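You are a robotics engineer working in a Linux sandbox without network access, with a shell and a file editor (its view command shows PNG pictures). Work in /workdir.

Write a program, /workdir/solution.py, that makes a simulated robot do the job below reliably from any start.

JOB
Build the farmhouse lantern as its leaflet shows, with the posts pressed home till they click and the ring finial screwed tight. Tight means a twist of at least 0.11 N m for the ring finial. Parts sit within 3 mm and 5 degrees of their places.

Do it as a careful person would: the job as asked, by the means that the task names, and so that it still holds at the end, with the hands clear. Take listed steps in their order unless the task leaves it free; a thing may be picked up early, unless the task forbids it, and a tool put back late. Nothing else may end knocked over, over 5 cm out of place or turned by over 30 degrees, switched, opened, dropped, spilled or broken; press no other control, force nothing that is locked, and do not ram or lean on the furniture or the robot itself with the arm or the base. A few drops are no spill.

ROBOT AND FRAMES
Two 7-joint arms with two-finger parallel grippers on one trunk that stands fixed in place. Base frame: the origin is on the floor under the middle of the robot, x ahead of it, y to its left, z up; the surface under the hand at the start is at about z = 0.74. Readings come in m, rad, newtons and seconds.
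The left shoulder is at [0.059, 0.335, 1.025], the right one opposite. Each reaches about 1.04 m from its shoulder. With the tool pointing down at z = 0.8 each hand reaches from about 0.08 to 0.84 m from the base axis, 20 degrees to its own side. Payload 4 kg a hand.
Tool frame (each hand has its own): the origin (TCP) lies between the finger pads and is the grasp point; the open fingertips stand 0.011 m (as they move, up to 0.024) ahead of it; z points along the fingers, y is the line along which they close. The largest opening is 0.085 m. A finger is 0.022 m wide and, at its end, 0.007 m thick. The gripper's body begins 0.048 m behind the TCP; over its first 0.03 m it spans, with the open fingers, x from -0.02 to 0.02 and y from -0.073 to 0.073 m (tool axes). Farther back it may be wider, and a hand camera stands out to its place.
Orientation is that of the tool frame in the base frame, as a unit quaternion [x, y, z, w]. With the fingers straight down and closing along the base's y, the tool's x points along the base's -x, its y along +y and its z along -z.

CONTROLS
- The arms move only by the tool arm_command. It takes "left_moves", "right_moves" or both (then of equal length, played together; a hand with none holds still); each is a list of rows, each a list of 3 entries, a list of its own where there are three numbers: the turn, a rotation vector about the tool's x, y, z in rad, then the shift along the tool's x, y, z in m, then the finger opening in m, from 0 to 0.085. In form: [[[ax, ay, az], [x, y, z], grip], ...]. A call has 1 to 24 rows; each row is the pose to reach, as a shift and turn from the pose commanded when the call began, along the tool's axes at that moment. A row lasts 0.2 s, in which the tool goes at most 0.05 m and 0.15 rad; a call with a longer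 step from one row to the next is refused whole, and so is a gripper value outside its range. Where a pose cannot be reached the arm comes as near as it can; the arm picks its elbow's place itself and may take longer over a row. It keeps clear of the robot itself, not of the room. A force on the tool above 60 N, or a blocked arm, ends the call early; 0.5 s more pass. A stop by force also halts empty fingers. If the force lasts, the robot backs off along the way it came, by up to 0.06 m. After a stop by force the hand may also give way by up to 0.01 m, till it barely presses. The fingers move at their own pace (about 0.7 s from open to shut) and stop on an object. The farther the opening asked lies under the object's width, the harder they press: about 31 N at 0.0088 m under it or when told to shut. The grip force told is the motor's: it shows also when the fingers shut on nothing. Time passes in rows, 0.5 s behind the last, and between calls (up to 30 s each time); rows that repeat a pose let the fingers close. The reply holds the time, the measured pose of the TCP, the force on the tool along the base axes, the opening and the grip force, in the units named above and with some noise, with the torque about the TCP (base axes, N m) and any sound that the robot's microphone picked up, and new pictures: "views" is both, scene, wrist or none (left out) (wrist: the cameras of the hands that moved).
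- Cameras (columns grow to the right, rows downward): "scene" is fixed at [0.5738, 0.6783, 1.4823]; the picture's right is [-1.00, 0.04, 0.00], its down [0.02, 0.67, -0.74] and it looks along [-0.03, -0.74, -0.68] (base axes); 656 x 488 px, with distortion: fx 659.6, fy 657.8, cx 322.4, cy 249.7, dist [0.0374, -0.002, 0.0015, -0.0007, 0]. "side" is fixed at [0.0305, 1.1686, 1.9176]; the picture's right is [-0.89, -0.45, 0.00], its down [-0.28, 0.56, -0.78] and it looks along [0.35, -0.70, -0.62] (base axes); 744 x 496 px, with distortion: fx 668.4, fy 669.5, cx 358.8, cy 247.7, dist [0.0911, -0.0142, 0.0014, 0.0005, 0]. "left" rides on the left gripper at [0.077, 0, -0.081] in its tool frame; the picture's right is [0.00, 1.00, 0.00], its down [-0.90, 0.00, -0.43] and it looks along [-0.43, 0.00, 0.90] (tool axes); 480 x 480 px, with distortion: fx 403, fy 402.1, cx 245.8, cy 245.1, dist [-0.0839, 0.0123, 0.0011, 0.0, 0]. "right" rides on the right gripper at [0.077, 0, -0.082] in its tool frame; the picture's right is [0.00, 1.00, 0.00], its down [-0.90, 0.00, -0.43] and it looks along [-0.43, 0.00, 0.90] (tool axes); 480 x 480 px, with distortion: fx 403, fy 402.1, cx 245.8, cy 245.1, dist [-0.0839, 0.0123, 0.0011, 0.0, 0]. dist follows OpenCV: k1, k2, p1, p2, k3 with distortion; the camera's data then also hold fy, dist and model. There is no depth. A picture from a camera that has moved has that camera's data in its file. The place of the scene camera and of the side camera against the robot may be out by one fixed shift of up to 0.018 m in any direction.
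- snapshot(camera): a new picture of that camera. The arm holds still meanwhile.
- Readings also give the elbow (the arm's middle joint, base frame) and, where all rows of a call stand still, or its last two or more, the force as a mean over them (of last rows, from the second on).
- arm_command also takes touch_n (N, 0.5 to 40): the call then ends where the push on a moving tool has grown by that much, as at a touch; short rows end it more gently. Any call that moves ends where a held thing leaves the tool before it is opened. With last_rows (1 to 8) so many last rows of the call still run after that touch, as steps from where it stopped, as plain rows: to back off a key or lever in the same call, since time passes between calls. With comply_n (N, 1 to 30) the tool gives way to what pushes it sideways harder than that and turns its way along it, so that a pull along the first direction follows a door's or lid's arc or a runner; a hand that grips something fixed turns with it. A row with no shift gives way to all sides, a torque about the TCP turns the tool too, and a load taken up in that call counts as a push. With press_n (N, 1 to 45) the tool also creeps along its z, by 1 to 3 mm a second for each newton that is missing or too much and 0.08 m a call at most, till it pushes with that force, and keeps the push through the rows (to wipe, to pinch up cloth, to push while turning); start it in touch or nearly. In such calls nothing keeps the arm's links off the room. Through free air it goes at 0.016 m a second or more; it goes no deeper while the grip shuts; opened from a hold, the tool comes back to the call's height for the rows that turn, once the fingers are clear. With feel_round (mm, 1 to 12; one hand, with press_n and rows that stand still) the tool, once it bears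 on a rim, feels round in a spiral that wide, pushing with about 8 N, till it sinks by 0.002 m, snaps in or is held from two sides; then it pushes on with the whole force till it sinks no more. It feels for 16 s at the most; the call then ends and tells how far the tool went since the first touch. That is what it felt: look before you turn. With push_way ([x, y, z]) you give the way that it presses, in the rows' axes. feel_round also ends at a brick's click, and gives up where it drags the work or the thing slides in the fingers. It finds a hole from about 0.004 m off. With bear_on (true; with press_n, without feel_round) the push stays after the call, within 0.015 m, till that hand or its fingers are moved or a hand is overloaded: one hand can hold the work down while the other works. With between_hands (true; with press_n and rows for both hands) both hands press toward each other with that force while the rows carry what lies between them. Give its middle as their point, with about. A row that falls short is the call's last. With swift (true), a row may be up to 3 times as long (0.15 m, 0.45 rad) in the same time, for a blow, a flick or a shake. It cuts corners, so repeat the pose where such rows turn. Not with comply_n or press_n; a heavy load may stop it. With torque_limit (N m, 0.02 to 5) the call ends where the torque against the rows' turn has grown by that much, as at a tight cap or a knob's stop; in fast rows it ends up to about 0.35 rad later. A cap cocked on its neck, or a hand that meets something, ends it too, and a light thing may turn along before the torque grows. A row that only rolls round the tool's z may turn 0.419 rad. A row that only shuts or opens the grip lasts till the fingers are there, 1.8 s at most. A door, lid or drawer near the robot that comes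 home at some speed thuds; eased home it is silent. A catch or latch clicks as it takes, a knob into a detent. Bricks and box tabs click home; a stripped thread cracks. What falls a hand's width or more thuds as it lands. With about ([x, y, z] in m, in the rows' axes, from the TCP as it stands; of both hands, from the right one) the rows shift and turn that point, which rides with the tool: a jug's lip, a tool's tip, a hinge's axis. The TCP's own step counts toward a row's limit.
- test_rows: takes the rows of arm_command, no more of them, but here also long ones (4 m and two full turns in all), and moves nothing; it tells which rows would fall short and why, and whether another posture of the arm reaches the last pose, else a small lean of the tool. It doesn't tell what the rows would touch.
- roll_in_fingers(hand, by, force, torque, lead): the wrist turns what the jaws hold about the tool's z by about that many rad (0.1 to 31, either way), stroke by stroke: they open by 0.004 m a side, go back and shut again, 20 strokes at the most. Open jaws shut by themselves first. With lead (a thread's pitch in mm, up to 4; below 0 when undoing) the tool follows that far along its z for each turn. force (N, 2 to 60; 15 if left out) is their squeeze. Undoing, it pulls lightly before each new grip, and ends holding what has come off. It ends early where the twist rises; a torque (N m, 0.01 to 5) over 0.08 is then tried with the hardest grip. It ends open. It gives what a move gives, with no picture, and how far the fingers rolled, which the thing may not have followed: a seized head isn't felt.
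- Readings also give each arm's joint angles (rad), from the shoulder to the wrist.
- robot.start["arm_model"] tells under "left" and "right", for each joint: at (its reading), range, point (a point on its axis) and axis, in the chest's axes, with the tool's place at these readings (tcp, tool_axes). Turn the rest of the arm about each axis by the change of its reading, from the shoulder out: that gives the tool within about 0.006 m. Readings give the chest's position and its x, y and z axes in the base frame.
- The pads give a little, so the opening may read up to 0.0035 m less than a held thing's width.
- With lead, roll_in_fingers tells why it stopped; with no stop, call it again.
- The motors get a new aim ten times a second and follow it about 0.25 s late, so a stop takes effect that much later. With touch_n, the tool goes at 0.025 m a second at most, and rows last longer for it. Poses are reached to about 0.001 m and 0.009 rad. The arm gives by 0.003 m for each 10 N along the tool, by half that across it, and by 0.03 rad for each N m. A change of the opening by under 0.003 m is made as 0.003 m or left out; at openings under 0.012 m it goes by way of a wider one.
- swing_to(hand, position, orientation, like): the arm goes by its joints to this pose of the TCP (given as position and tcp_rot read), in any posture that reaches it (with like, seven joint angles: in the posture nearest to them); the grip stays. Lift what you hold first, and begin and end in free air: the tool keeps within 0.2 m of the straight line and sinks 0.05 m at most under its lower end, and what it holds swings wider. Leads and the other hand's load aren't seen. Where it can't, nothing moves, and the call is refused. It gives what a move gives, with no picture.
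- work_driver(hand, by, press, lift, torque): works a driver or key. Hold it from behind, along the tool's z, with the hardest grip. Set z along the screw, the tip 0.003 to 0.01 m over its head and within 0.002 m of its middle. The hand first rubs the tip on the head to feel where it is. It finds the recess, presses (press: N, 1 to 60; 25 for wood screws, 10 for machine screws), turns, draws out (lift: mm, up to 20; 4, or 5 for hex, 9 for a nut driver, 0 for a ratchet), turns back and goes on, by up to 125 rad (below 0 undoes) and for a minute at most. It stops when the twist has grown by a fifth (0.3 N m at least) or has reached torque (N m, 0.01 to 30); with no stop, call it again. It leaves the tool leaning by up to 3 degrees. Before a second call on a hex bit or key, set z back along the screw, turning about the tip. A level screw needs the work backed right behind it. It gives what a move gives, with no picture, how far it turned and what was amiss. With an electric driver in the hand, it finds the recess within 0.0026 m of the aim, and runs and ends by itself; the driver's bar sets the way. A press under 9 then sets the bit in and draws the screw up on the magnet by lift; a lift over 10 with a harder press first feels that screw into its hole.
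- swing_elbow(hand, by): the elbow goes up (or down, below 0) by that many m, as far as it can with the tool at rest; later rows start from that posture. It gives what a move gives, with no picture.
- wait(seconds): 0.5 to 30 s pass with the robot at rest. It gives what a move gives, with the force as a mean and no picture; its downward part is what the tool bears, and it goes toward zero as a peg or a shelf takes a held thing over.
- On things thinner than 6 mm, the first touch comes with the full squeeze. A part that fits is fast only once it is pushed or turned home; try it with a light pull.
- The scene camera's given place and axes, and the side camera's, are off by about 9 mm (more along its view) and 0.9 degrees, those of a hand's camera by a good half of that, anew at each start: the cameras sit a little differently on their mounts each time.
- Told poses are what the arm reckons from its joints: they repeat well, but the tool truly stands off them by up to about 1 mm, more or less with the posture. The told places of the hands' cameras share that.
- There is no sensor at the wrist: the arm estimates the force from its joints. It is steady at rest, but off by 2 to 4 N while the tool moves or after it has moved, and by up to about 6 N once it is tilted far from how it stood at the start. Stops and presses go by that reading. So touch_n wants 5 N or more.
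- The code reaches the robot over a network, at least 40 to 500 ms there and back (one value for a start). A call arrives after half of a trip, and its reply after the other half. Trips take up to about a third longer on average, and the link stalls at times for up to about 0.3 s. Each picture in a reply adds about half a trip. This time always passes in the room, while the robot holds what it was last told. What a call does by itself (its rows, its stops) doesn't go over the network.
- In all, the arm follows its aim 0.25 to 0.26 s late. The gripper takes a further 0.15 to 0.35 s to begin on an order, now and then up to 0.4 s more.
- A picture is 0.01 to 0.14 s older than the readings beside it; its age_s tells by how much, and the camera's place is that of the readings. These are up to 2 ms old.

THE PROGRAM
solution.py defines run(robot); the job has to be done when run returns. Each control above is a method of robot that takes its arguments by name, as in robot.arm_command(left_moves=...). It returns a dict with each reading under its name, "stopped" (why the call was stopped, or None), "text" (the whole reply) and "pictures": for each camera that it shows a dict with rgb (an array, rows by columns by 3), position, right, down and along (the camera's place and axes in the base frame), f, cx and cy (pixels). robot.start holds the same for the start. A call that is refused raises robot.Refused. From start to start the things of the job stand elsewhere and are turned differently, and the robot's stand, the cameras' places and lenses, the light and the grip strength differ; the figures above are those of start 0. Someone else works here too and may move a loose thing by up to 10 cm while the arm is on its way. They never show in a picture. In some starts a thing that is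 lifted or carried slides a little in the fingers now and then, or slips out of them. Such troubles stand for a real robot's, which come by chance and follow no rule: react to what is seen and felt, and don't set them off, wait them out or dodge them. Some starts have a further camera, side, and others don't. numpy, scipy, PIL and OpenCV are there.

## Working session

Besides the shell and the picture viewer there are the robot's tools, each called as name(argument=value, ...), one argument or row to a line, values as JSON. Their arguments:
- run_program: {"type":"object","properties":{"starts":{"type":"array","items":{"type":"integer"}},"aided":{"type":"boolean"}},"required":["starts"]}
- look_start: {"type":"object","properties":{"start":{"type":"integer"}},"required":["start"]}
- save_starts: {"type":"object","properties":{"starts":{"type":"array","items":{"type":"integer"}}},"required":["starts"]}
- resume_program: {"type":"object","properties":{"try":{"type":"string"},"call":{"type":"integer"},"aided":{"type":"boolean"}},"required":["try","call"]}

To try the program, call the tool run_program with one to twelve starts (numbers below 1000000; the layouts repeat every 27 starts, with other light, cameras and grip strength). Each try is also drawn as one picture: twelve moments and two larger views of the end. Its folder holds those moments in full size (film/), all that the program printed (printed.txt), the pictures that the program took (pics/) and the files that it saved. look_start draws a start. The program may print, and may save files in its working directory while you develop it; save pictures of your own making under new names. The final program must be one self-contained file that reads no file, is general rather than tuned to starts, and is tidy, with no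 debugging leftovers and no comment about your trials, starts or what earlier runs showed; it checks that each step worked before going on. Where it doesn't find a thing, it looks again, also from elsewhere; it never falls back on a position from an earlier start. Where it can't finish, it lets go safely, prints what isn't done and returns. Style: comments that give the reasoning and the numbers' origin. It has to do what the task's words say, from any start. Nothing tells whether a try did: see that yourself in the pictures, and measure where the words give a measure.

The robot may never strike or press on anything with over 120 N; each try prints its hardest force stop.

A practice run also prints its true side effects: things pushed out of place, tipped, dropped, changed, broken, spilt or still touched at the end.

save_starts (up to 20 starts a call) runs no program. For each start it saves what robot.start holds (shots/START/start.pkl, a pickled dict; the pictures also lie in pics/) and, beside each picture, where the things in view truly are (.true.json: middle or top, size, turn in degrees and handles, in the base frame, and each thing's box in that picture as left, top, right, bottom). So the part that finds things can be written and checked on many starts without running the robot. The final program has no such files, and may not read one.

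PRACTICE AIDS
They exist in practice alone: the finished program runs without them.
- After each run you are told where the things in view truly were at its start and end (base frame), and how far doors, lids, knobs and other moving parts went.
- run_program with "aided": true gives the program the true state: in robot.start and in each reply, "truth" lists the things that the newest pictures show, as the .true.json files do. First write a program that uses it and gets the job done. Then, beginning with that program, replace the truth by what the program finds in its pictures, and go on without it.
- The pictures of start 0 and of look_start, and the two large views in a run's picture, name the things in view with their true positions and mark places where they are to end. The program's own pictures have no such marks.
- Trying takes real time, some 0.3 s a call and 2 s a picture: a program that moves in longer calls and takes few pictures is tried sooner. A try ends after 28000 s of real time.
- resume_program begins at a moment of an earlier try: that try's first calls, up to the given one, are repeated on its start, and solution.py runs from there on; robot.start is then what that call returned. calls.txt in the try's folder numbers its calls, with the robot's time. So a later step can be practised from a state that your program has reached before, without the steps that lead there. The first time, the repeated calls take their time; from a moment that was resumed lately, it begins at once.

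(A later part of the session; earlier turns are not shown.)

```bash
cd /workdir && cat src/e_find.py
```

```text
# ------------------------------------------------------------------------------------------
# Finding parts by their colour and their silhouette
# ------------------------------------------------------------------------------------------

def ramp(x, zero, one):
    return np.clip((x - zero) / (one - zero), 0, 1)


def colours(image):
    """How white, black and green each pixel is, from 0 to 1. Hue and brightness are taken as
    logarithms against the wooden board in the same picture, which cancels the camera's cast
    and exposure. Against the board the table is 0.65 less warm and the white parts 0.35 less."""
    r, g, b = np.log(image + 6).transpose(2, 0, 1)
    warm, red, light = r - b, r - g, (r + g + b) / 3
    lit = light > np.percentile(light, 90) - 0.9
    wood = lit & (warm > 0.33) & (red > 0.1)
    ground = wood | (lit & (warm < -0.08))
    green = ramp(g - np.maximum(r, b), 0.0, 0.1) * ramp(g - (r + b) / 2, 0.1, 0.18)
    warm = warm - (np.median(warm[wood]) if wood.mean() > 0.03 else 0.48)
    red = red - (np.median(red[wood]) if wood.mean() > 0.03 else 0.17)
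    light = light - np.median(light[ground] if ground.mean() > 0.05 else light[lit])
    no_wood, no_table = ramp(red, -0.035, -0.075), ramp(warm, -0.56, -0.47)
    # Black faces that mirror the lamps are nearly as bright as the table in the shade.
    black = np.maximum(ramp(light, -0.85, -1.15), no_wood * ramp(light, -0.42 + 0.15 * no_table, -0.62 + 0.15 * no_table))
    white = no_wood * no_table * ramp(light, -0.8, -0.55)
    return {"white": white * (1 - green), "black": black * (1 - green), "green": green, "any": np.maximum.reduce([white, black, green])}


def silhouette(view, solids, T, size, corner=(0, 0), scale=1.0):
    """A mask of the pixels that solids cover, in a window of the picture at some scale."""
    mask = np.zeros((size[1], size[0]), np.uint8)
    points = apply(inv(view.T) @ T, np.vstack([solid.corners for solid in solids]))
    pixels = np.round(((view.pixels(points) + 0.5 - corner) * scale - 0.5) * 8).astype(np.int32)
    first = 0
    for solid in solids:
        these = slice(first, first + len(solid.corners))
        first = these.stop
        if points[these, 2].max() > 0.01:
            cv2.fillConvexPoly(mask, cv2.convexHull(pixels[these]), 1, cv2.LINE_8, 3)
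    return mask


def grown(mask, by):
    return cv2.dilate(mask, cv2.getStructuringElement(cv2.MORPH_ELLIPSE, (2 * by + 1, 2 * by + 1)))


def uncovered(view, bodies):
    """1 for the pixels that none of these bodies comes near, else 0."""
    covered = sum((silhouette(view, body.solids, body.T, view.size) for body in bodies), np.zeros(view.size[::-1], np.uint8))
    return 1 - grown((covered > 0).astype(np.uint8), 2).astype(np.float32)


class Scan:
    """What one view says about a colour: +1 where it shows, -1 where it doesn't, and 0 where it
    isn't known, since the robot or something that is accounted for stands there."""

    GRAIN = 1.5 * MM   # the size of a pixel at which silhouettes are compared

    def __init__(self, view, colour, known):
        self.view, self.known = view, (known * uncovered(view, view.screens)).astype(np.float32)
        self.signs = (2 * view.colours[colour].astype(np.float32) - 1) * self.known

    def window(self, image, corner, size, scale):
        M = np.array([[1, 0, corner[0] * scale], [0, 1, corner[1] * scale]]) / scale + [[0, 0, 0.5 / scale - 0.5]] * 2
        return cv2.warpAffine(image, M, tuple(size), flags=cv2.INTER_LINEAR | cv2.WARP_INVERSE_MAP)

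    def template(self, shape, T):
        """Weights that sum to 1/2 inside the silhouette and to -1/2 in a band round it."""
        points = apply(inv(self.view.T) @ T, shape.corners)
        pixels = self.view.pixels(points)
        if points[:, 2].min() < 0.03 or (pixels.max(0) < 0).any() or (pixels.min(0) > self.view.size).any():
            return None
        scale = min(1.0, points[:, 2].mean() / self.view.focal[0] / self.GRAIN)
        corner = pixels.min(0) - 6 / scale
        size = (np.ptp(pixels, axis=0) * scale + 12).astype(int)
        inner = silhouette(self.view, shape.solids, T, size, corner, scale)
        band = grown(inner, 4) - grown(inner, 1)
        return (inner / inner.sum() - band / band.sum()).astype(np.float32) / 2, corner, size, scale

    def verdict(self, shape, T):
        """How well the silhouette fits (1 at best), and the share of it that could be seen. A clear
        band counts only as far as the inside shows too."""
        made = self.template(shape, T)
        if made is None:
            return 0.0, 0.0
        weights, *frame = made
        known = self.window(self.known, *frame)
        inside, both = (np.maximum(weights, 0) * known).sum(), (np.abs(weights) * known).sum()
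        share = min(both, 2.5 * inside)
        return float((weights * self.window(self.signs, *frame)).sum() * share / max(both, 1e-6)), float(share)

    def slide(self, shape, T, reach):
        """The best score within reach of a pose, sliding on the level, and the pose that has it."""
        made = self.template(shape, T)
        if made is None:
            return 0.0, T
        weights, corner, size, scale = made
        rim = int(reach / self.GRAIN)
        area = self.window(self.signs, corner - rim / scale, size + 2 * rim, scale)
        _, score, _, best = cv2.minMaxLoc(cv2.matchTemplate(area, weights, cv2.TM_CCORR))
        middle = apply(T, shape.middle)
        moved = self.view.on_plane(self.view.project(middle) + (np.array(best) - rim) / scale, middle[2])[0]
        return score, shift(moved - middle) @ T

    def scores(self, shape, T, moves):
        """The score after each of these small shifts of a pose."""
        made = self.template(shape, T)
        if made is None:
            return np.zeros(len(moves))
        weights, corner, size, scale = made
        middle = apply(T, shape.middle)
        steps = (self.view.project(middle + moves) - self.view.project(middle)) * scale
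        rim = min(int(np.abs(steps).max()) + 1, 60)
        area = self.window(self.signs, corner - rim / scale, size + 2 * rim, scale)
        return sample(cv2.matchTemplate(area, weights, cv2.TM_CCORR), steps + rim)

    def promising(self, shape, T, reach):
        """Whether there is enough of the colour near a pose to make up half the silhouette."""
        made = self.template(shape, T)
        if made is None:
            return False
        weights, corner, size, scale = made
        rim = int(reach / self.GRAIN) + (size.max() - size) // 2
        return (self.window(self.signs, corner - rim / scale, size + 2 * rim, scale) > 0).sum() > 0.45 * (weights > 0).sum()


def verdict(scans, shape, T):
    """The silhouette's fit over several views. What is less than 0.8 in sight loses in proportion."""
    scores, shares = np.array([scan.verdict(shape, T) for scan in scans]).T
    return float(scores @ shares / max(shares @ shares, 0.8 * shares.max(), 1e-6)), float(shares.max())


def lattice(*steps):
    return np.stack(np.meshgrid(*steps, indexing="ij"), -1)


def clumps(scans, grid, size, count):
    """The middles of the largest clumps of a grid's points at which two or more views show the colour and none denies it."""
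    votes = np.zeros(grid.shape[:3])
    for scan in scans:
        pixels = scan.view.project(grid)
        signs = sample(grown(cv2.blur(scan.signs, (3, 3)), 3), pixels) * scan.view.inside(pixels)
        votes += np.minimum(signs, 3 * signs)
    hull, found = np.clip(votes - 1.2, 0, 2), []
    for _ in range(count):
        peak = grid[np.unravel_index(uniform_filter(hull, max(3, int(size / norm(grid[1, 0, 0] - grid[0, 0, 0])))).argmax(), hull.shape)]
        near = hull * (norm(grid - peak) < size)
        if near.sum() > 5:
            found.append(np.average(grid.reshape(-1, 3), 0, near.ravel()))
        hull = hull - near
    return found


def tumbled(scans, kind, centre, reach, count):
    """The poses near a point, turned anyhow, whose silhouettes fit best: 600 turns at random, and
    then the best of them again with smaller and smaller changes. The best level ones go with them."""
    shape, dice, cube = kind.shape, np.random.default_rng(0), lattice(*[np.linspace(-1, 1, 13)] * 3).reshape(-1, 3)

    def placed(T, reach):
        scores = np.mean([scan.scores(shape, T, cube * reach) for scan in scans], 0) - 0.01 * norm(cube)
        return scores.max(), shift(cube[scores.argmax()] * reach) @ T

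    def best_of(found):
        best = []
        for score, T in sorted(found, key=lambda f: -f[0]):
            if len(best) < count and all(apart(T, other)[1] > 12 * DEG for _, other in best):
                best.append((score, T))
        return best

    best = best_of([placed(pose(axes, centre) @ shift(-shape.middle), reach) for axes in Rotation.random(600, dice).as_matrix()])
    for spread in (10, 6, 3):
        best = best_of(best + [placed(turn_about(apply(T, shape.middle), dice.normal(0, spread * DEG, 3)) @ T, 12 * MM)
                               for _, T in best for _ in range(10)])
    for rest in kind.rests:
        best += best_of([placed(upright(centre, yaw * DEG) @ rest @ shift(-shape.middle), reach) for yaw in range(0, 360, 8)])[:2]
    return [T for _, T in best]
```

```bash
cd /workdir && cat src/f_scene.py
```

```text
# ------------------------------------------------------------------------------------------
# What is known of the table
# ------------------------------------------------------------------------------------------

class Part:
    """One part. Its pose is kept relative to its host: the hand that holds it, the base that it
    is fitted to, or nothing while it lies loose."""

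    def __init__(self, kind, T):
        self.kind, self.host, self.local = kind, None, T
        self.width = 0.0      # between the pads, when it was taken
        self.proof = 0.0      # how well the looks so far bear out which end is its top
        self.anchor = None    # the part that carries it, once it is fitted
        self.place = None     # the middle of its seat, in that part's frame

    @property
    def T(self):
        return self.local if self.host is None else self.host.T @ self.local

    @property
    def middle(self):
        return apply(self.T, self.kind.shape.middle)

    def pass_to(self, host):
        self.local = self.T if host is None else inv(host.T) @ self.T
        self.host = host

    def settle(self, T):
        """Whatever a fit says, a fitted part sits level and within its play, give or take 0.5 mm."""
        home, play = self.anchor.T @ self.place, self.kind.play + 0.5 * MM
        error = inv(home) @ T
        self.local = inv(self.host.T) @ home @ upright(np.clip(error[:3, 3], -play, play) * [1, 1, 0], yaw_of(error))

    def body(self):
        return Body(self.kind.shape.solids, self.T)


def board_shape():
    """Origin: the middle of the top face. Its rear edge merges with the leaflet's foot."""
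    s = Shape()
    s.solid(box(165, 420, -9, 0))
    s.edge((-165, -420, 0), (-165, 420, 0), Z, -X)
    for side in (1, -1):
        s.edge((-165, side * 420, 0), (165, side * 420, 0), Z, side * Y)
    return s


BOARD = board_shape()
# Round the board: the table, the leaflet on its stand, the walls behind it and to its right, and a shelf overhead.
TABLE = [Solid(box(520, 900, -60, -9))]
LEAFLET = [Solid(box(100, 215, -9, -3, 268), box(15, 215, 250, 260, 353))]
WALLS = [Solid(box(1000, 50, -100, 1500, 0, -660)), Solid(box(50, 1000, -100, 1500, 420)), Solid(box(130, 1000, 730, 770, 270))]
# On the board: a pin, the disc's block, the racks of the posts and the panels, and two rails.
FIXTURES = ([Solid(circle(3, 0, -130, -118, 8), circle(3, 8.5, -130, -118, 8)), Solid(box(13.5, 13.5, 0, 8, -125, 118)),
             Solid(box(122.5, 20, 0, 16, -7.5, 190))] + [Solid(box(10, 55, 0, 15, x, 320)) for x in (-105, -40, 25, 90)]
            + [Solid(box(35, 4, 0, 8, 75, y)) for y in (-281, -389)])
TRUNK = [Solid(box(200, 450, 0, 900))]
UNSEEN = [Solid(box(330, 700, 0, 160))]   # as high as a post in its rack
LIFTED = {POST: 4 * MM, DISC: 8 * MM}      # by the rack and the block
KIT = [(FRAME, 1), (ROOF, 1), (WREATH, 1), (CANDLE, 1), (PANEL, 4), (POST, 4), (HOLDER, 1), (DISC, 1), (FINIAL, 1)]


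def shaken(view, turn_sigma=0.08 * DEG, shift_sigma=0.6 * MM):
    """A view's chain with the error of the arm's told pose as an unknown."""
    return [view.chain[0], Unknown(np.eye(4), turn_sigma, shift_sigma)] + view.chain[1:]


# A fitted pose, the share of its edges that the pictures show, and how much edge there should be.
Fit = namedtuple("Fit", "T edges length")


class Scene:
    # Silhouette and edges score up to 1 each. Together, parts in place score 1.3 to 2, or less when
    # half hidden; a part of another kind scores up to 1.3, and chance fits stay under 0.95.
    SURE, LIKELY, POSSIBLE = 1.45, 1.15, 0.95
    CELL = 0.05

    def __init__(self, table_height):
        self.board = shift(0.6, 0, table_height + 9 * MM)
        self.base = None
        self.parts = []
        self.wary, self.last_seen = True, None

    def loose(self, kind=None):
        return [p for p in self.parts if p.host is None and p is not self.base and kind in (None, p.kind)]

    def fitted(self, *kinds):
        return [p for p in self.parts if p.host is self.base and (p.kind in kinds or not kinds)]

    def missing(self):
        return [kind for kind, count in KIT if sum(p.kind is kind for p in self.parts) < count]

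    def others(self, *but):
        return [p.body() for p in self.parts if p not in but]

    def obstacles(self, *but):
        """All that a hand has to keep off. While a part is missing it may be anywhere on the table."""
        return ([Body(p.kind.shape.solids, p.T, 2 * MM if p.host is None else 0) for p in self.parts if p not in but]
                + [Body(TABLE + BOARD.solids, self.board), Body(LEAFLET, self.board, 8 * MM), Body(WALLS, self.board, 20 * MM),
                   Body(FIXTURES, self.board, 1.5 * MM), Body(TRUNK, np.eye(4))] + [Body(UNSEEN, self.board)] * self.wary)

    def scans(self, views, kind, *but):
        known = self.others(*but) + ([Body(LEAFLET, self.board)] if self.base else [])
        return [Scan(view, kind.colour, uncovered(view, known)) for view in views]

    def keen_scan(self, view, kind):
        """A scan that also shows a part in front of parts of another colour: those may hide it, but if
        its colour shows on them, it lies in front. The white base shows only round holder and wreath."""
        known, white = uncovered(view, [Body(LEAFLET, self.board)]), kind.colour == self.base.kind.colour
        mat = self.fitted(HOLDER, WREATH) * white
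        for part in set(self.parts) - set(mat):
            shown = view.colours[kind.colour] * (part.kind.colour != kind.colour)
            if part is self.base and white:
                shown = 1 - grown(uncovered(view, [p.body() for p in mat]), 5)
            known = known * np.maximum(uncovered(view, [part.body()]), shown)
        return Scan(view, kind.colour, known)

    def resting(self, kind, T):
        """The pose, moved up or down to lie on the board or the table."""
        corners = apply(T, kind.shape.corners)
        on_board = (np.abs(apply(inv(self.board), corners)[:, :2]) < BOARD.corners.max(0)[:2]).all(1) | (self.base is None)
        lift = (self.board[2, 3] - np.where(on_board, 0, 9 * MM) - corners[:, 2]).max()
        return raised(T, lift + (LIFTED.get(kind, 0) if tilt_of(T) < 0.3 else 0))

    def guesses(self, kind, scans, rests, centre, radius):
        """Where the silhouettes of a kind fit the views best, over all places and turns."""
        shape, found = kind.shape, []
        steps = np.arange(-radius, radius + 1e-6, self.CELL)
        cells = [centre + [x, y, 0] for x in steps for y in steps if 0.25 < centre[0] + x < self.board[0, 3] + 0.35]
        for rest in rests:
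            lying = rest @ shift(-shape.middle)
            period = 2 * np.pi if tilt_of(rest) > 0.3 else 2 * np.pi / kind.turns if kind.turns else 1e-3
            # Turn in steps that move the outermost point by 5 mm.
            count = int(np.ceil(period * norm(apply(lying, shape.corners)[:, :2]).max() / (5 * MM)))
            for cell in cells:
                first = self.resting(kind, upright(cell) @ lying)
                for scan in scans:
                    if scan.promising(shape, first, 0.6 * self.CELL):
                        turned = [turn_about(cell, Z * period * k / count) @ first for k in range(count)]
                        found += sorted((scan.slide(shape, T, 0.6 * self.CELL) for T in turned), key=lambda f: -f[0])[:2]
        distinct = []
        for score, T in sorted(found, key=lambda f: -f[0]):
            if score > 0.25 and all(not self.alike(kind, T, other) for other in distinct):
                distinct.append(T)
        return distinct

    @staticmethod
    def alike(kind, A, B, distance=8 * MM, angle=20 * DEG):
        return norm(apply(A, kind.shape.middle) - apply(B, kind.shape.middle)) < distance and apart(kind.nearest(A, B), B)[1] < angle

    def fitting(self, kind, T, views, others, spread, lean):
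        """Fit a loose part's edges, starting from a guess."""
        middle = apply(T, kind.shape.middle)
        moved = Unknown(shift(middle), [lean, lean, 10 * DEG], [spread, spread, 0.7 * MM + lean * 0.02])
        chain = [moved, shift(-middle) @ T]
        sights = [Sight(view, kind.shape, backwards(shaken(view)) + chain, others) for view in views]
        sights = [sight for sight in sights if len(sight.samples) > 10]
        if not sights:
            return Fit(T, 0.0, 1.0)
        first = np.clip(max(1.2 * spread * s.view.focal[0] / norm(s.view.T[:3, 3] - middle) for s in sights), 4, 20)
        fit(sights, np.geomspace(first, 1.5, 8))
        return Fit(product(chain), agreement(sights, 1.5), sum(sight.vote.sum() for sight in sights if len(sight.samples)))

    def refine(self, kind, T, views, but=(), spread=5 * MM):
        """The best fit near a guess. Most parts lie flat, so a fit that is free to tilt has to be
        clearly better. Edges that run side by side can trap a fit, so a poor one starts anew."""
        others, middle = self.others(*but), apply(T, kind.shape.middle)
        best = self.fitting(kind, T, views, others, spread, spread * 1.2 * DEG / MM)
        down = min((rest[2, :3] for rest in kind.rests), key=lambda up: angle_between(T[:3, :3] @ up, Z))
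        flat = self.resting(kind, turn_about(middle, rotvec(swing(T[:3, :3] @ down, Z))) @ T)
        on_fixture = tilt_of(flat) > 30 * DEG and Room([Body(FIXTURES, self.board)]).gap(kind.shape.solids, flat, 0.0) < -2 * MM
        if apart(flat, T)[1] < 12 * DEG and abs(apply(flat, kind.shape.middle) - middle)[2] < 8 * MM and not on_fixture:
            bonus, radius = 0.06, norm((apply(flat, kind.shape.corners) - middle)[:, :2]).max()
            steps = [shift(4 * MM * np.array(way)) for way in ((0, 0, 0), X, -X, Y, -Y)]
            steps += [turn_about(middle, Z * by * MM / radius) for by in (5, -5, 10)]
            for step in steps:
                again = self.fitting(kind, step @ flat, views, others, min(spread, 3 * MM), 0.2 * DEG)
                if again.edges + bonus > best.edges:
                    best, bonus = again, -0.06
                if best.edges > 0.85:
                    break
        return best

    def refine_askew(self, kind, T, views, but=(), spread=5 * MM):
        """As refine, but a part that fits poorly may also lie across the board's edge or lean on
        something. With so many starts, false fits agree by up to 0.75. What stands in a rack can't
        lean, though a post may be turned far otherwise, and a panel seen edge-on always fits poorly."""
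        best, others = self.refine(kind, T, views, but, spread), self.others(*but)

        def best_of(start, turns):
            starts = [self.resting(kind, turn_about(apply(start, kind.shape.middle), by * DEG) @ start) for by in turns]
            return max((self.fitting(kind, S, views, others, 4 * MM, 8 * DEG) for S in starts), key=lambda found: found.edges)

        if kind is POST and best.edges < 0.8:
            best = max([best] + [self.refine(kind, T @ turn(Z * by * DEG), views, but, spread) for by in (30, -30)], key=lambda found: found.edges)
        if best.edges > (0.45 if kind in (POST, PANEL) and tilt_of(best.T) < 5 * DEG else 0.8):
            return best
        leaning = best_of(best.T, [by * level(way * DEG) for by in (15, 30) for way in range(0, 360, 45)])
        leaning = best_of(leaning.T, [by * Z for by in (0, 10, -10, 20, -20)])
        return leaning if leaning.edges > max(best.edges + 0.12, 0.78) else best

    def way_round(self, part, views):
        """Over 0 if a part's marks show where its pose puts them, under 0 if they show with its ends swapped."""
        kind, others, balance = part.kind, self.others(part), 0.0
        for view in views:
            T = self.fitting(kind, part.T, [view], others, 1.5 * MM, 1 * DEG).T
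            for sign, way in ((1, T), (-1, kind.upended(T))):
                hits, expected = Sight(view, kind.marks, backwards(view.chain) + [way], others).matched(1.2)
                balance += sign * (hits - expected / 2)
        return balance

    def coloured(self, part, T, views):
        """Whether a part at this pose has its colour wherever it is in sight. Of a true one 0.65 has, or more."""
        points = apply(T, np.vstack([(solid.points + solid.middle) / 2 for solid in part.kind.shape.solids]))
        seen = [sample(view.colours[part.kind.colour], view.project(points))[~view.hidden(points, self.others(part)) & view.inside(view.project(points))]
                for view in views]
        return np.concatenate(seen + [[0.5]]).mean() > 0.3

    def gone(self, part, view):
        """Whether a view shows plainly that a part is not where it was."""
        score, share = verdict(self.scans([view], part.kind, part), part.kind.shape, part.T)
        return share > 0.6 and score < 0.2 and self.fitting(part.kind, part.T, [view], self.others(part), 2 * MM, 2 * DEG).edges < 0.35

    def stray(self, kind, views, scans, centre, reach):
        """The best fit near a point of a part that may lie anyhow, so long as something bears it; or None.
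        Of two fits that agree alike, the one that accounts for more edges is the true one, or else
        the more upright one. Flat parts look the same upside down."""
        others, shape = self.others(), kind.shape
        room = Room(others + [Body(TABLE + BOARD.solids + FIXTURES, self.board)])

        def borne(T):
            return room.gap(shape.solids, T, 20 * MM) < 8 * MM and room.distances(apply(T, shape.corners)).min() > -8 * MM

        def best_of(starts, known=()):
            fits = [self.fitting(kind, T, views, others, 4 * MM, 6 * DEG) for T in starts if len(kind.rests) > 1 or T[2, 2] > 0]
            fits = [found for found in fits if found.edges > 0.5 and borne(found.T)] + list(known)
            longest = max((found.length for found in fits), default=1.0)
            return max(fits, default=None, key=lambda found: (found.edges - 0.4) * found.length / longest
                       + 0.5 * verdict(scans, shape, found.T)[0] + 0.05 * found.T[2, 2])

        # A silhouette hardly tells one end from the other, or how a part is turned about its own axis.
        best = best_of(way for T in tumbled(scans, kind, centre, reach, 8) for way in (T, kind.upended(T)))
        return best and best_of((best.T @ turn(Z * by * DEG) for by in (0, 15, -15, 30, -30)), [best])

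    def strays(self, kind, views):
        """Parts that lie on or against other things, wherever their colour clumps over the table: how well
        silhouette and edges fit, and the pose. Being so free, such fits agree 0.08 better by chance."""
        x, z, size = self.board[0, 3], self.board[2, 3], np.ptp(kind.shape.corners, axis=0).max()
        grid = lattice(*(np.arange(low, high, 8 * MM) for low, high in ((0.25, x + 0.25), (-0.6, 0.6), (z - 5 * MM, z + 0.26))))
        scans = [self.keen_scan(view, kind) for view in views]
        fits = [self.stray(kind, views, scans, centre, max(24 * MM, 0.3 * size)) for centre in clumps(scans, grid, size, 3)]
        return [(verdict(scans, kind.shape, found.T)[0], found.edges - 0.08, found.T) for found in fits if found and found.edges > 0.6]

    def seek(self, kind, views, bar, count=1, fallen=False):
        """The poses of up to so many parts of a kind that the views show and nothing accounts for."""
        rests = kind.rests if fallen or kind is FINIAL else kind.rests[:1]
        scans = self.scans(views, kind)
        fits = [self.refine(kind, self.resting(kind, T), views) for T in self.guesses(kind, scans, rests, self.board[:3, 3], 0.65)[:2 * count + 3]]
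        judged = [(verdict(scans, kind.shape, T)[0], edges, T) for T, edges, _ in fits]
        if fallen and sum(score > 0.6 and edges > 0.8 for score, edges, _ in judged) < count:
            judged += self.strays(kind, views)
        judged = [(score + edges, T) for score, edges, T in judged if score > 0.45 and edges > 0.35 and score + edges > bar]
        found, known = [], [p.T for p in self.parts if p.kind is kind]
        for _, T in sorted(judged, key=lambda j: -j[0]):
            if all(Room([Body(kind.shape.solids, other)]).gap(kind.shape.solids, T, MM) > -MM for other in known + found):
                found.append(T)
        return found[:count]

    def take_stock(self, views, bars=(SURE, LIKELY), fallen=False):
        """Add the parts that are missing and that the views show. Sure ones go first, and of those
        the large ones, so that their pixels are accounted for before the others are looked for."""
        for bar in bars:
            for kind, count in KIT:
                lacking = count - sum(p.kind is kind for p in self.parts)
                if lacking:
                    self.parts += [Part(kind, T) for T in self.seek(kind, views, bar, lacking, fallen)]

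    def levelled(self, T):
        """A pose of the base, set flat on the board, with its x axis the one that points ahead."""
        return upright([*T[:2, 3], self.board[2, 3] + 24 * MM], wrap(yaw_of(T), np.pi / 2))

    def calibrate(self, views):
        """Fit the base and both cameras' mounts together. Each view alone would let a mount's
        error pass for a shift of the base; views from several sides tell the two apart. From afar
        a camera's turn and shift look much the same, so then its own hand's pads join in."""
        base = Unknown(self.levelled(self.base.T), [0.05 * DEG, 0.05 * DEG, 3 * DEG], [10 * MM, 10 * MM, 3 * MM])
        mounts = {view.hand: Unknown(view.hand.mount, 0.6 * DEG, 6 * MM) for view in views}
        pads = {hand: Unknown(np.eye(4), 0.1 * DEG, 0.25 * MM) for hand in mounts}
        for view in views:
            view.chain[1] = mounts[view.hand]
        far = [Sight(view, BASE.shape, backwards(shaken(view, 0.05 * DEG, 0.5 * MM)) + [base]) for view in views]
        fit(far, np.geomspace(20, 2, 8))
        near = [Sight(View(view.picture, view.chain), PADS, [Inverse(mounts[view.hand]), pads[view.hand]]) for view in views]
        fit(far + near, np.geomspace(24, 1.5, 12))
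        for view in views:
            view.hand.mount = view.chain[1] = mounts[view.hand].T
        self.base.local = base.T
        return min(agreement(far), agreement(near))

    def find_board(self, views):
        """The base stands near the middle of the board, squared to it."""
        board = Unknown(upright(self.base.T[:3, 3] - 24 * MM * Z, wrap(yaw_of(self.base.T), np.pi / 2)) @ shift(20 * MM * X),
                        [1e-4, 1e-4, 3 * DEG], [20 * MM, 20 * MM, 1e-4])
        fit([Sight(view, BOARD, backwards(shaken(view)) + [board]) for view in views], (25, 18, 12, 8, 5, 3, 2))
        self.board = board.T

    def lantern_guesses(self, views):
        """Poses from which to fit the lantern: where it was, round about there, since its many
        upright edges can trap a fit, and where its silhouette shows."""
        here, built = self.levelled(self.base.T), [self.base] + self.fitted()
        yield here
        yield from (here @ upright(10 * MM * level(k * np.pi / 3), yaw * DEG) for yaw in (0, -7, 7) for k in range(6))
        shape = Shape()
        for part in built:
            for solid in part.kind.shape.solids:
                shape.solid(apply(inv(self.base.T) @ part.T, solid.corners) / MM)
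        kind = Kind("lantern", shape, "any", 4, [-Z])
        yield from self.guesses(kind, self.scans(views, kind, *built), [turn(Z * (yaw_of(here) - np.pi / 4))], here[:3, 3], 0.1)[:12]

    def follow_lantern(self, views):
        """Fit the base anew, with all that is built on it. False if it isn't to be seen."""
        best, found = 0.65, None
        for guess in self.lantern_guesses(views):
            base = Unknown(self.levelled(guess), [0.05 * DEG, 0.05 * DEG, 5 * DEG], [10 * MM, 10 * MM, 1 * MM])
            chains = {self.base: [base], **{part: [base, part.local] for part in self.fitted()}}
            bodies = {part: Body(part.kind.shape.solids, product(chains.get(part, [part.T]))) for part in self.parts}
            eyes = [backwards(shaken(view)) for view in views]
            sights = [Sight(view, part.kind.shape, eye + chain, [body for p, body in bodies.items() if p is not part])
                      for part, chain in chains.items() if part.kind.colour == "white" for view, eye in zip(views, eyes)]
            fit(sights, np.geomspace(12, 1.5, 8))
            if agreement(sights) > best:
                best, found = agreement(sights), base.T
            if best > 0.8:
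                break
        if found is not None:
            self.base.local = found
        return found is not None

    def bare_spots(self, view, count=3):
        """Places on the board with room round them, on which a picture shows nothing, not even a shadow's edge."""
        grid = apply(self.board, [(x, y, 0) for x in np.arange(-0.12, 0.121, 0.02) for y in np.arange(-0.38, 0.381, 0.02)])
        # A hand needs 40 mm beside the lantern, and can't reach what lies behind it.
        lantern = Body([Solid(box(210, 110, -24, 200, 100))], self.levelled(self.base.T))
        room = Room(self.others() + [Body(FIXTURES, self.board), lantern])
        room = room.distances(grid + 10 * MM * Z).min(1)
        light = cv2.GaussianBlur(np.log(view.image.mean(2) + 6), (0, 0), 1.0)
        edges = cv2.morphologyEx(light, cv2.MORPH_GRADIENT, np.ones((5, 5)))
        pixels = view.project(grid[:, None] + np.vstack([circle(r, 0, count=24) for r in (3, 8, 13, 18, 23)]) * MM)
        cost = sample(edges, pixels).max(1) / 0.03 + np.maximum(0.07 - room, 0) / 0.008 + np.maximum(grid[:, 0] - 0.6, 0) / 0.06
        spots = []
        for k in np.argsort(cost):
            if room[k] > 0.03 and view.inside(pixels[k]).all() and all(norm(grid[k] - spot) > 0.05 for spot in spots):
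                spots.append(grid[k])
        return spots[:count]
```

```bash
cd /workdir && cat src/g_plan.py src/h_align.py
```

```text
# ------------------------------------------------------------------------------------------
# Choosing ways and grasps
# ------------------------------------------------------------------------------------------

CLEAR = 25 * MM   # swings begin and end this far from everything: the arm's model is good to 6 mm


class Way:
    """A straight way from a tight place into the clear, and the least gap of the hand along it."""

    def __init__(self, tools, joints, gap):
        self.tools, self.joints, self.gap = tools, joints, gap


class Space:
    """The room as one hand finds it, with a given opening and perhaps a load (solids, and their
    pose in the tool's frame)."""

    LEVERS = np.array([1.0, 1.0, 0.75, 0.75, 0.45, 0.45, 0.15])   # how far a joint's radian moves things

    def __init__(self, hand, room, opening, load=None):
        self.hand, self.room, self.solids, self.load = hand, room, hand_solids(opening), load

    def gaps(self, tool, places, enough=CLEAR):
        """The gap of the robot's own parts, and that of the load too. The arm keeps 15 mm more."""
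        arm = self.room.distances(self.hand.balls(places, tool)).min() - self.hand.GIRTH - 15 * MM
        own = self.room.gap(self.solids, tool, min(arm, enough))
        return own, self.room.gap(self.load.solids, tool @ self.load.T, own) if self.load else own

    def gap(self, tool, joints):
        return self.gaps(tool, self.hand.forward(joints)[0][0])[1]

    def way_out(self, tool, joints, direction, pivot=None, least=0.0, worst=0.0):
        """The way along a direction till all is clear, at least so far. None if the arm can't
        follow it or the hand's gap falls under worst."""
        steps = np.arange(0, 0.3, 8 * MM)[:, None] * direction
        tools = np.array([shift(step) @ tool for step in steps])
        tools = self.hand.eased(tools, steps + (tool[:3, 3] if pivot is None else pivot), 25 * DEG)
        tightest = CLEAR
        for k, T in enumerate(tools):
            joints = self.hand.following(T, joints)
            if joints is None:
                return None
            own, both = self.gaps(T, self.hand.forward(joints)[0][0])
            tightest = min(tightest, own)
            if tightest < worst:
                return None
            if both >= CLEAR and norm(steps[k]) >= least:
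                return Way(list(tools[:k + 1]), joints, tightest)
        return None

    def free(self, start, goal, margin):
        """Whether a swing is clear, and direct enough to stay within the part of the room that is known."""
        places, tools = self.hand.forward(np.linspace(start, goal, int(np.abs(goal - start) @ self.LEVERS / 0.01) + 2))
        path = tools[:, :3, 3]
        chord = path[-1] - path[0]
        nearest = path[0] + np.clip((path - path[0]) @ chord / (chord @ chord + 1e-9), 0, 1)[:, None] * chord
        if norm(path - nearest).max() > 0.16 or path[:, 2].min() < min(path[0, 2], path[-1, 2]) - 0.035:
            return False
        # Nothing on the hand moves faster than the corners of a box round it and its load.
        corners = np.einsum("nij,kj->nki", tools[:, :3, :3], box(0.1, 0.1, -0.3, 0.15)) + path[:, None]
        gone = np.r_[0, np.cumsum(norm(np.diff(corners, axis=0)).max(1))]
        k = 0
        while k < len(tools):
            gap = self.gaps(tools[k], places[k], 0.07)[1]
            if gap < margin:
                return False
            k = max(k + 1, np.searchsorted(gone, gone[k] + gap - margin + 6 * MM) - 1)
        return True

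    def route(self, start, goal):
        """The postures to swing through, by way of raised and drawn-in ones where need be, or None."""
        first, last = (self.gap(self.hand.forward(q)[1][0], q) for q in (start, goal))
        if last < 14 * MM:
            return None
        margin = min(15 * MM, first - 5 * MM, last - 5 * MM)
        if self.free(start, goal, margin):
            return [goal]
        ends = np.array([start, (start + goal) / 2, goal])
        lifts = [(0, -up, 0, bend, 0, 0, 0) for up, bend in ((0, 0), (0.15, 0.08), (0.35, 0.1), (0.6, 0.2), (0.5, 0.5))]
        chance = np.random.default_rng(0).normal((0, -0.3, 0, 0.2, 0, 0, 0), (0.2, 0.15, 0.1, 0.2, 0.2, 0.3, 0.2), (8, 7))
        vias = [self.hand.parked, *(ends[:, None] + np.vstack([lifts, chance])).reshape(-1, 7)]
        for q, tool in zip(ends, self.hand.forward(ends)[1]):
            moved = [shift(-back, 0, up) @ tool for back, up in ((0, 0.06), (0, 0.12), (0, 0.2), (0.15, 0.1), (0.2, 0.2))]
            vias += [self.hand.following(self.hand.eased(T, T[:3, 3], 30 * DEG), q) for T in moved]
        vias = np.array([q for q in vias if q is not None])
        # No stop has a straight wrist, or the arm folded up against the trunk.
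        vias[:, 5], vias[:, 3] = np.copysign(np.maximum(np.abs(vias[:, 5]), 0.5), vias[:, 5]), vias[:, 3].clip(0.3, 2.1)
        stops = [start, goal] + [q for q, tool in zip(vias, self.hand.forward(vias)[1])
                                 if (np.abs(q) < self.hand.limits - 0.05).all() and self.gap(tool, q) >= CLEAR
                                 and all(np.abs(q - shunned).max() > 0.2 for shunned in self.hand.shunned)]

        def effort(i, j):
            return (i != j) * (1 + np.abs(stops[i] - stops[j]).max())

        queue, reached = [(0.0, 0.0, [0])], set()
        while queue:
            _, spent, path = heapq.heappop(queue)
            here = path[-1]
            if here in reached or (here and not self.free(stops[path[-2]], stops[here], margin)):
                continue
            if here == 1:
                return [stops[k] for k in path[1:]]
            reached.add(here)
            for k in set(range(len(stops))) - reached:
                heapq.heappush(queue, (spent + effort(here, k) + effort(k, 1), spent + effort(here, k), path + [k]))
        return None


class Stance:
    """A hand at a part: the part's pose T (turned to suit the grasp), the opening of the empty
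    fingers, the way back along them, and the way up with the part."""

    def __init__(self, T, opening, back, up, cost):
        self.T, self.opening, self.back, self.up, self.cost = T, opening, back, up, cost


class Site:
    """A place where a hand is to take or leave a part, which is to go straight up or down for so far."""

    SLACKS = ((10 * MM, 0.0), (6 * MM, 0.3), (3.5 * MM, 1.0))   # between pad and part, and the cost of so little

    def __init__(self, hand, kind, grasps, T, straight, bodies, cant=1):
        self.hand, self.kind, self.grasps, self.poses = hand, kind, grasps, T @ kind.spins
        self.without, self.within = Room(bodies), Room(bodies + [Body(kind.shape.solids, T)])
        self.pivot = apply(T, kind.feet.mean(0))
        self.tools = self.poses[None] @ np.array([grasp.T for grasp in grasps])[:, None]
        ways = np.stack([self.tools, raised(self.tools, straight)], 2)
        leant = hand.eased(ways, self.pivot + np.outer([0, straight], Z), cant * kind.cant)
        joints, strains = hand.postures(leant.reshape(-1, 2, 4, 4))
        self.joints = joints[:, 0].reshape(len(grasps), -1, 7)
        self.strains = strains.reshape(len(grasps), -1) + 2 * np.abs(leant - ways).max((2, 3, 4)) / DEG
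        self.chosen = {}

    def appraise(self, g, s):
        grasp, tool, joints = self.grasps[g], self.tools[g, s], self.joints[g, s]
        load = Body(self.kind.shape.solids, inv(grasp.T))
        # One miss may be chance; two in one place mean that something unknown is in the way.
        misses = sum(np.less(apart(tool, miss), (15 * MM, 20 * DEG)).all() for miss in self.hand.misses)
        if misses >= 2 or Space(self.hand, self.without, grasp.width).gap(tool, joints) < 0.8 * MM:
            return None
        options = []
        for slack, cost in self.SLACKS:
            opening = min(grasp.width + 2 * slack, WIDE_OPEN)
            gap = Space(self.hand, self.within, opening).gap(tool, joints)
            options += [(cost + tightness(gap), opening)] * bool(gap > 0.8 * MM)
        for cost, opening in sorted(options):
            back = Space(self.hand, self.within, opening).way_out(tool, joints, -tool[:3, 2], least=70 * MM, worst=0.8 * MM)
            if back:
                up = Space(self.hand, self.without, grasp.width, load).way_out(tool, joints, Z, self.pivot, worst=0.8 * MM)
                return up and Stance(self.poses[s], opening, back, up, self.strains[g, s] + cost + tightness(up.gap))
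        return None

    def best(self, g):
        """A good stance for a grasp. None costs less than its strain, which ends the search."""
        if g not in self.chosen:
            best = None
            for tried, s in enumerate(np.argsort(self.strains[g])):
                if self.strains[g, s] >= (best.cost - 0.1 * tried if best else np.inf):
                    break
                stance = self.appraise(g, s)
                if stance and (best is None or stance.cost < best.cost):
                    best = stance
            self.chosen[g] = best
        return self.chosen[g]

    def workable(self, count):
        """Up to so many of the grasps that work here, cheapest first: the whole cost, the grasp and its stance."""
        order = np.argsort(self.strains.min(1) + [grasp.cost for grasp in self.grasps])
        found = ((self.grasps[g].cost + stance.cost, self.grasps[g], stance) for g in order if (stance := self.best(g)))
        return sorted(islice(found, count), key=lambda choice: choice[0])


def tightness(gap):
    """Poses of parts are good to about 1 mm, so gaps begin to matter at 4 mm."""
    return (max(4 * MM - gap, 0) / (2 * MM)) ** 2


class Plan:
    """Which hand takes which part how, and how it leaves it."""

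    def __init__(self, hand, part, grasp, take, leave):
        self.hand, self.part, self.grasp, self.take, self.leave = hand, part, grasp, take, leave


def crossing(scene, hand, part):
    """A hand that reaches across the lantern is in the other's way."""
    return 2.0 * ((part.T[1, 3] - scene.base.T[1, 3]) * hand.side < -0.08)


def best_plan(scene, hands, parts, grasps, goals, straight):
    """The cheapest plan to bring one of these parts to one of these poses, or None."""
    kind, choices = parts[0].kind, []
    for hand in hands:
        ends = [Site(hand, kind, grasps, goal, straight, scene.obstacles(*parts[:len(parts) == 1])) for goal in goals]
        for part in parts:
            origin = Site(hand, kind, grasps, part.T, 20 * MM, scene.obstacles(part))
            choices += [(crossing(scene, hand, part) + grasp.cost, origin.strains[g].min() + end.strains[g].min(), g, part, origin, end)
                        for end in ends for g, grasp in enumerate(grasps)]
    best, least = None, np.inf
    for cost, strain, g, part, origin, end in sorted(choices, key=lambda choice: choice[0] + choice[1]):
        if cost + strain >= least - 0.2:
            break
        take = origin.best(g)
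        leave = take and end.best(g)
        if leave and cost + take.cost + leave.cost < least:
            best, least = Plan(origin.hand, part, grasps[g], take, leave), cost + take.cost + leave.cost
    return best


def held_plan(scene, hand, goals, straight):
    """The cheapest plan to leave what a hand holds, as it holds it, at one of these poses, or None.
    With no other grip to choose, the part may lean twice as far as usual."""
    part = hand.load
    grasp = Grasp(inv(part.local), part.width, 0.0)
    stances = [Site(hand, part.kind, [grasp], goal, straight, scene.obstacles(part), cant=2).best(0) for goal in goals]
    leave = min(filter(None, stances), key=lambda stance: stance.cost, default=None)
    return leave and Plan(hand, part, grasp, None, leave)


def meetings(hands, grips, middle):
    """Poses of a part at which both hands, in these grips, reach it at ease from their own sides,
    with the joint angles of both. Low ones come first, since a fall from there does less harm."""
    left, right = grips if hands[0].side > 0 else grips[::-1]
    facing = swing(left[:3, 2] - right[:3, 2], -Y) @ shift(-middle)
    places = [(x, y, z) for x in (0.42, 0.52) for y in (-0.2, 0, 0.2) for z in (0.92, 1.02, 1.12)]
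    poses = np.array([shift(place) @ turn(Y * roll * DEG) @ facing for place in places for roll in range(0, 360, 30)])
    (one, strain), (two, other_strain) = (hand.postures((poses @ grip)[:, None]) for hand, grip in zip(hands, grips))
    costs = strain + other_strain + 8 * poses[:, 2, 3]
    return [(poses[k], one[k, 0], two[k, 0]) for k in np.argsort(costs)[:40] if np.isfinite(costs[k])]


def handover_plans(scene, hands, part, goal, straight):
    """Two plans, in which one hand lifts a fallen part and the other takes it over; or None."""
    kind, bodies, pairs = part.kind, scene.obstacles(part), []
    for both in (hands, hands[::-1]):
        firsts = Site(both[0], kind, kind.lifts, part.T, 20 * MM, bodies).workable(12)
        seconds = Site(both[1], kind, kind.grasps, goal, straight, bodies).workable(8) if firsts else []
        pairs += [(a[0] + b[0], both, a, b, spin) for a in firsts for b in seconds for spin in kind.spins[::1 if kind.turns else 3]]
    for _, (giver, taker), (_, first, take), (_, second, leave), spin in sorted(pairs, key=lambda pair: pair[0]):
        grips = first.T, spin @ second.T
        shut = first.width, second.width
        open_ = [min(width + 14 * MM, WIDE_OPEN) for width in shut]
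        if any(Room([Body(hand_solids(a), grips[0])]).gap(hand_solids(b), grips[1], CLEAR) < 4 * MM
               for a, b in (shut, (shut[0], open_[1]), (open_[0], shut[1]))):
            continue
        for T, *joints in meetings((giver, taker), grips, kind.shape.middle):
            tools, held = [T @ grip for grip in grips], Body(kind.shape.solids, T)
            if Space(giver, Room(bodies), shut[0], Body(held.solids, inv(grips[0]))).gap(tools[0], joints[0]) < CLEAR:
                continue

            def way(k, hand, other, padding, worst):
                room = Room(bodies + [held] + other.limbs(joints[1 - k], tools[1 - k], shut[1 - k], padding))
                return Space(hand, room, open_[k]).way_out(tools[k], joints[k], -tools[k][:3, 2], least=70 * MM, worst=worst)

            back = way(0, giver, taker, 0.0, 2 * MM) and way(1, taker, giver, 0.0, 2 * MM) and way(1, taker, giver, 20 * MM, -np.inf)
            if back:
                return (Plan(giver, part, first, take, Stance(T, open_[0], None, Way(tools[:1], joints[0], CLEAR), 0.0)),
                        Plan(taker, part, second, Stance(T @ spin, open_[1], back, None, 0.0), leave))
    return None


# ------------------------------------------------------------------------------------------
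# Measuring a part against the lantern
# ------------------------------------------------------------------------------------------

class Seat:
    """Where a part belongs: at an offset from the part that carries it."""

    def __init__(self, kind, anchor, offset):
        self.kind, self.anchor, self.offset = kind, anchor, offset

    @property
    def T(self):
        return self.anchor.T @ self.offset

    @property
    def goals(self):
        """The poses at which a hand may leave the part."""
        return [raised(self.T, self.kind.early)]

    def home(self, T):
        """Of the poses that are right for the part, the one most like this."""
        return self.kind.nearest(self.T, T)

    def guesses(self, T):
        """The poses from which to fit a part that was left like this, the likeliest first."""
        return [T]

    def error(self, T):
        return inv(self.home(T)) @ T

    def holds(self, T):
        """Whether a part at this pose sits right: within the job's 3 mm and 5 degrees, less what a fit may err."""
        error = self.error(T)
        return norm(error[:2, 3]) < max(2.5 * MM, self.kind.play + 1.5 * MM) and abs(error[2, 3]) < 2.8 * MM and norm(rotvec(error)) < 4.5 * DEG


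class Thread(Seat):
    """The start of the stud's thread. It takes the finial at any turn, and leads it down from there."""

    LENGTH, LEAD = 5.9 * MM, 1 * MM
    CAUGHT = LENGTH - 0.8 * MM   # further down than a fit may err

    @property
    def goals(self):
        return [self.T @ turn(Z * yaw * DEG) for yaw in range(0, 180, 15)]

    def home(self, T):
        local = inv(self.T) @ T
        return self.T @ upright(np.clip(local[2, 3], -self.LENGTH, 0) * Z, yaw_of(local))

    def guesses(self, T):
        """The fit finds the ring only from within 5 degrees, and a free finial may have spun on."""
        return [T @ turn(Z * yaw * DEG) for yaw in sorted(range(-88, 89, 8), key=abs)]

    def to_go(self, T):
        """How far the finial's foot is above the disc."""
        return self.LENGTH + (inv(self.T) @ T)[2, 3]


def slip(kind):
    """How far a held part may be off. The pads leave three ways to slide; a ring may also roll between them."""
    return Unknown(np.eye(4), np.array([2.5, 4, 5] if kind is FINIAL else [1, 4, 1]) * DEG, [3 * MM, 0.6 * MM, 4 * MM])


class Gauge:
    """Fits a part and the lantern together to the pictures of both hands. Each camera then
    measures the one against the other, so that errors in its own pose all but cancel, and the
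    second camera supplies the depth that the first one lacks. A held part is sought near a
    grip (the tool's pose, and the part's in it); any other at its seat, turned like near."""

    def __init__(self, scene, seat, part, grip=None, near=None):
        self.scene, self.seat, self.part = scene, seat, part
        self.base = Unknown(scene.levelled(scene.base.T), [0.1 * DEG, 0.1 * DEG, 2 * DEG], [3 * MM, 3 * MM, 1.5 * MM])
        self.chains = {scene.base: [self.base]}
        for other in sorted(scene.fitted(POST, FRAME, ROOF, DISC, seat.anchor.kind), key=lambda p: p.T[2, 3]):
            if other is not part:
                play = other.kind.play
                sigmas = [0.1 * DEG, 0.1 * DEG, play / (50 * MM)], [play, play, 0.3 * MM]
                self.chains[other] = self.chains[other.anchor] + [inv(other.anchor.T) @ other.T, Unknown(np.eye(4), *sigmas)]
        self.seat_chain = self.chains[seat.anchor] + [seat.offset]
        self.chains[part] = ([grip[0], slip(part.kind), grip[1]] if grip else
                             self.seat_chain + [inv(seat.T) @ seat.home(near), Unknown(np.eye(4), 3 * DEG, 3 * MM)])

    @property
    def grip(self):
        return product(self.chains[self.part][1:])

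    def sights(self, views, only=None):
        """The sights of each part. The first view's told pose sets the frame."""
        eyes = [backwards(views[0].chain)] + [backwards(shaken(view, 0.15 * DEG, 1.2 * MM)) for view in views[1:]]
        bodies = {part: Body(part.kind.shape.solids, product(self.chains.get(part, [part.T]))) for part in self.scene.parts}
        return {part: [Sight(view, part.kind.shape, eye + chain, [body for p, body in bodies.items() if p is not part])
                       for view, eye in zip(views, eyes)]
                for part, chain in self.chains.items() if only is None or part in only}

    def doubt(self, views):
        """How well these views would tell the part's feet from where they have to go."""
        shown = self.sights(views, [self.part, self.seat.anchor] + self.scene.fitted(POST, DISC))
        return doubt(sum(shown.values(), []), backwards(self.seat_chain) + self.chains[self.part], self.part.kind.feet)

    def measure(self, views, reach):
        """Fit, and tell how well the part and the lantern agree with the pictures. The lantern
        gets a wide search even where the part is to have only a narrow one."""
        shown = self.sights(views)
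        own = shown.pop(self.part)
        rest = sum(shown.values(), [])
        if reach < 5:
            fit(rest, (7, 5, 3))
        fit(rest + own, np.geomspace(reach, 1.5, 7))
        self.agreement, self.lantern = agreement(own), agreement(rest)
        return self

    def adopt(self):
        """Take the result over into the scene."""
        self.scene.base.local = self.base.T
        for part, chain in self.chains.items():
            if part is self.part:
                part.local = product(chain[1:] if part.host else chain)
            elif part.host:
                part.settle(product(chain))


def slid_grips(views, part, grip, count):
    """The grips that fit two views best after a slide between the pads, along them and round
    their middle. Long edges look the same after a slide, so a fit alone would stay where it
    started; here all slides are tried, on the slope of the pictures across the part's edges."""
    tool = views[0].chain[0]
    down = unit(-tool[2, :3] * [1, 0, 1])
    turns = np.r_[0:12:1.5, 12:45:3, 45:95:5][:None if part.kind is FINIAL else 14] * DEG
    turns = np.r_[-turns[:0:-1], turns]
    moves = np.array([along * down + aside * np.cross(Y, down) for along in np.arange(-9, 36, 1.5) for aside in np.arange(-12, 13, 1.5)]) * MM
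    scores = np.zeros((len(turns), len(moves)))
    for view in views:
        eye = inv(view.T) @ tool
        slope = np.dstack([cv2.Sobel(np.log(view.image.mean(2) + 25), -1, *way) / 8 for way in ((1, 0), (0, 1))])
        # The steepest slope nearby, in each of 8 directions.
        maps = [grown(np.abs(slope @ level(k * np.pi / 8)[:2]).astype(np.float32), 2) for k in range(8)]
        maps = np.dstack([np.clip(maps[k] - 0.5 * maps[k - 4], 0, 0.03) for k in range(8)])
        for k, angle in enumerate(turns):
            turned = turn(Y * angle) @ grip
            sight = Sight(view, part.kind.shape, [eye @ shift(10 * MM * down) @ turned])
            if len(sight.samples):
                sight.lay_out()
                some = slice(0, None, len(sight.samples) // 100 + 1)
                pixels = view.pixels(apply(eye, apply(turned, sight.samples[some, :3]) + moves[:, None]))
                columns, rows = np.rint(pixels).astype(int).clip(0, view.size - 1).transpose(2, 0, 1)
                found = maps[rows, columns, np.rint(heading(sight.normal[some]) * 8 / np.pi).astype(int) % 8] * view.inside(pixels)
                scores[k] += found @ sight.vote[some] / (sight.vote[some].sum() + 8)
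    grips = []
    for k, m in zip(*np.unravel_index(np.argsort(-scores, axis=None)[:400], scores.shape)):
        T = shift(moves[m]) @ turn(Y * turns[k]) @ grip
        if all(norm(apply(T, part.kind.shape.corners) - apply(other, part.kind.shape.corners)).max() > 5 * MM for other in grips):
            grips.append(T)
    return grips[:count] + [grip @ turn_about(RING * MM, Y * by * DEG) for by in (-30, -20, -10, 10, 20, 30) if part.kind is FINIAL]
```

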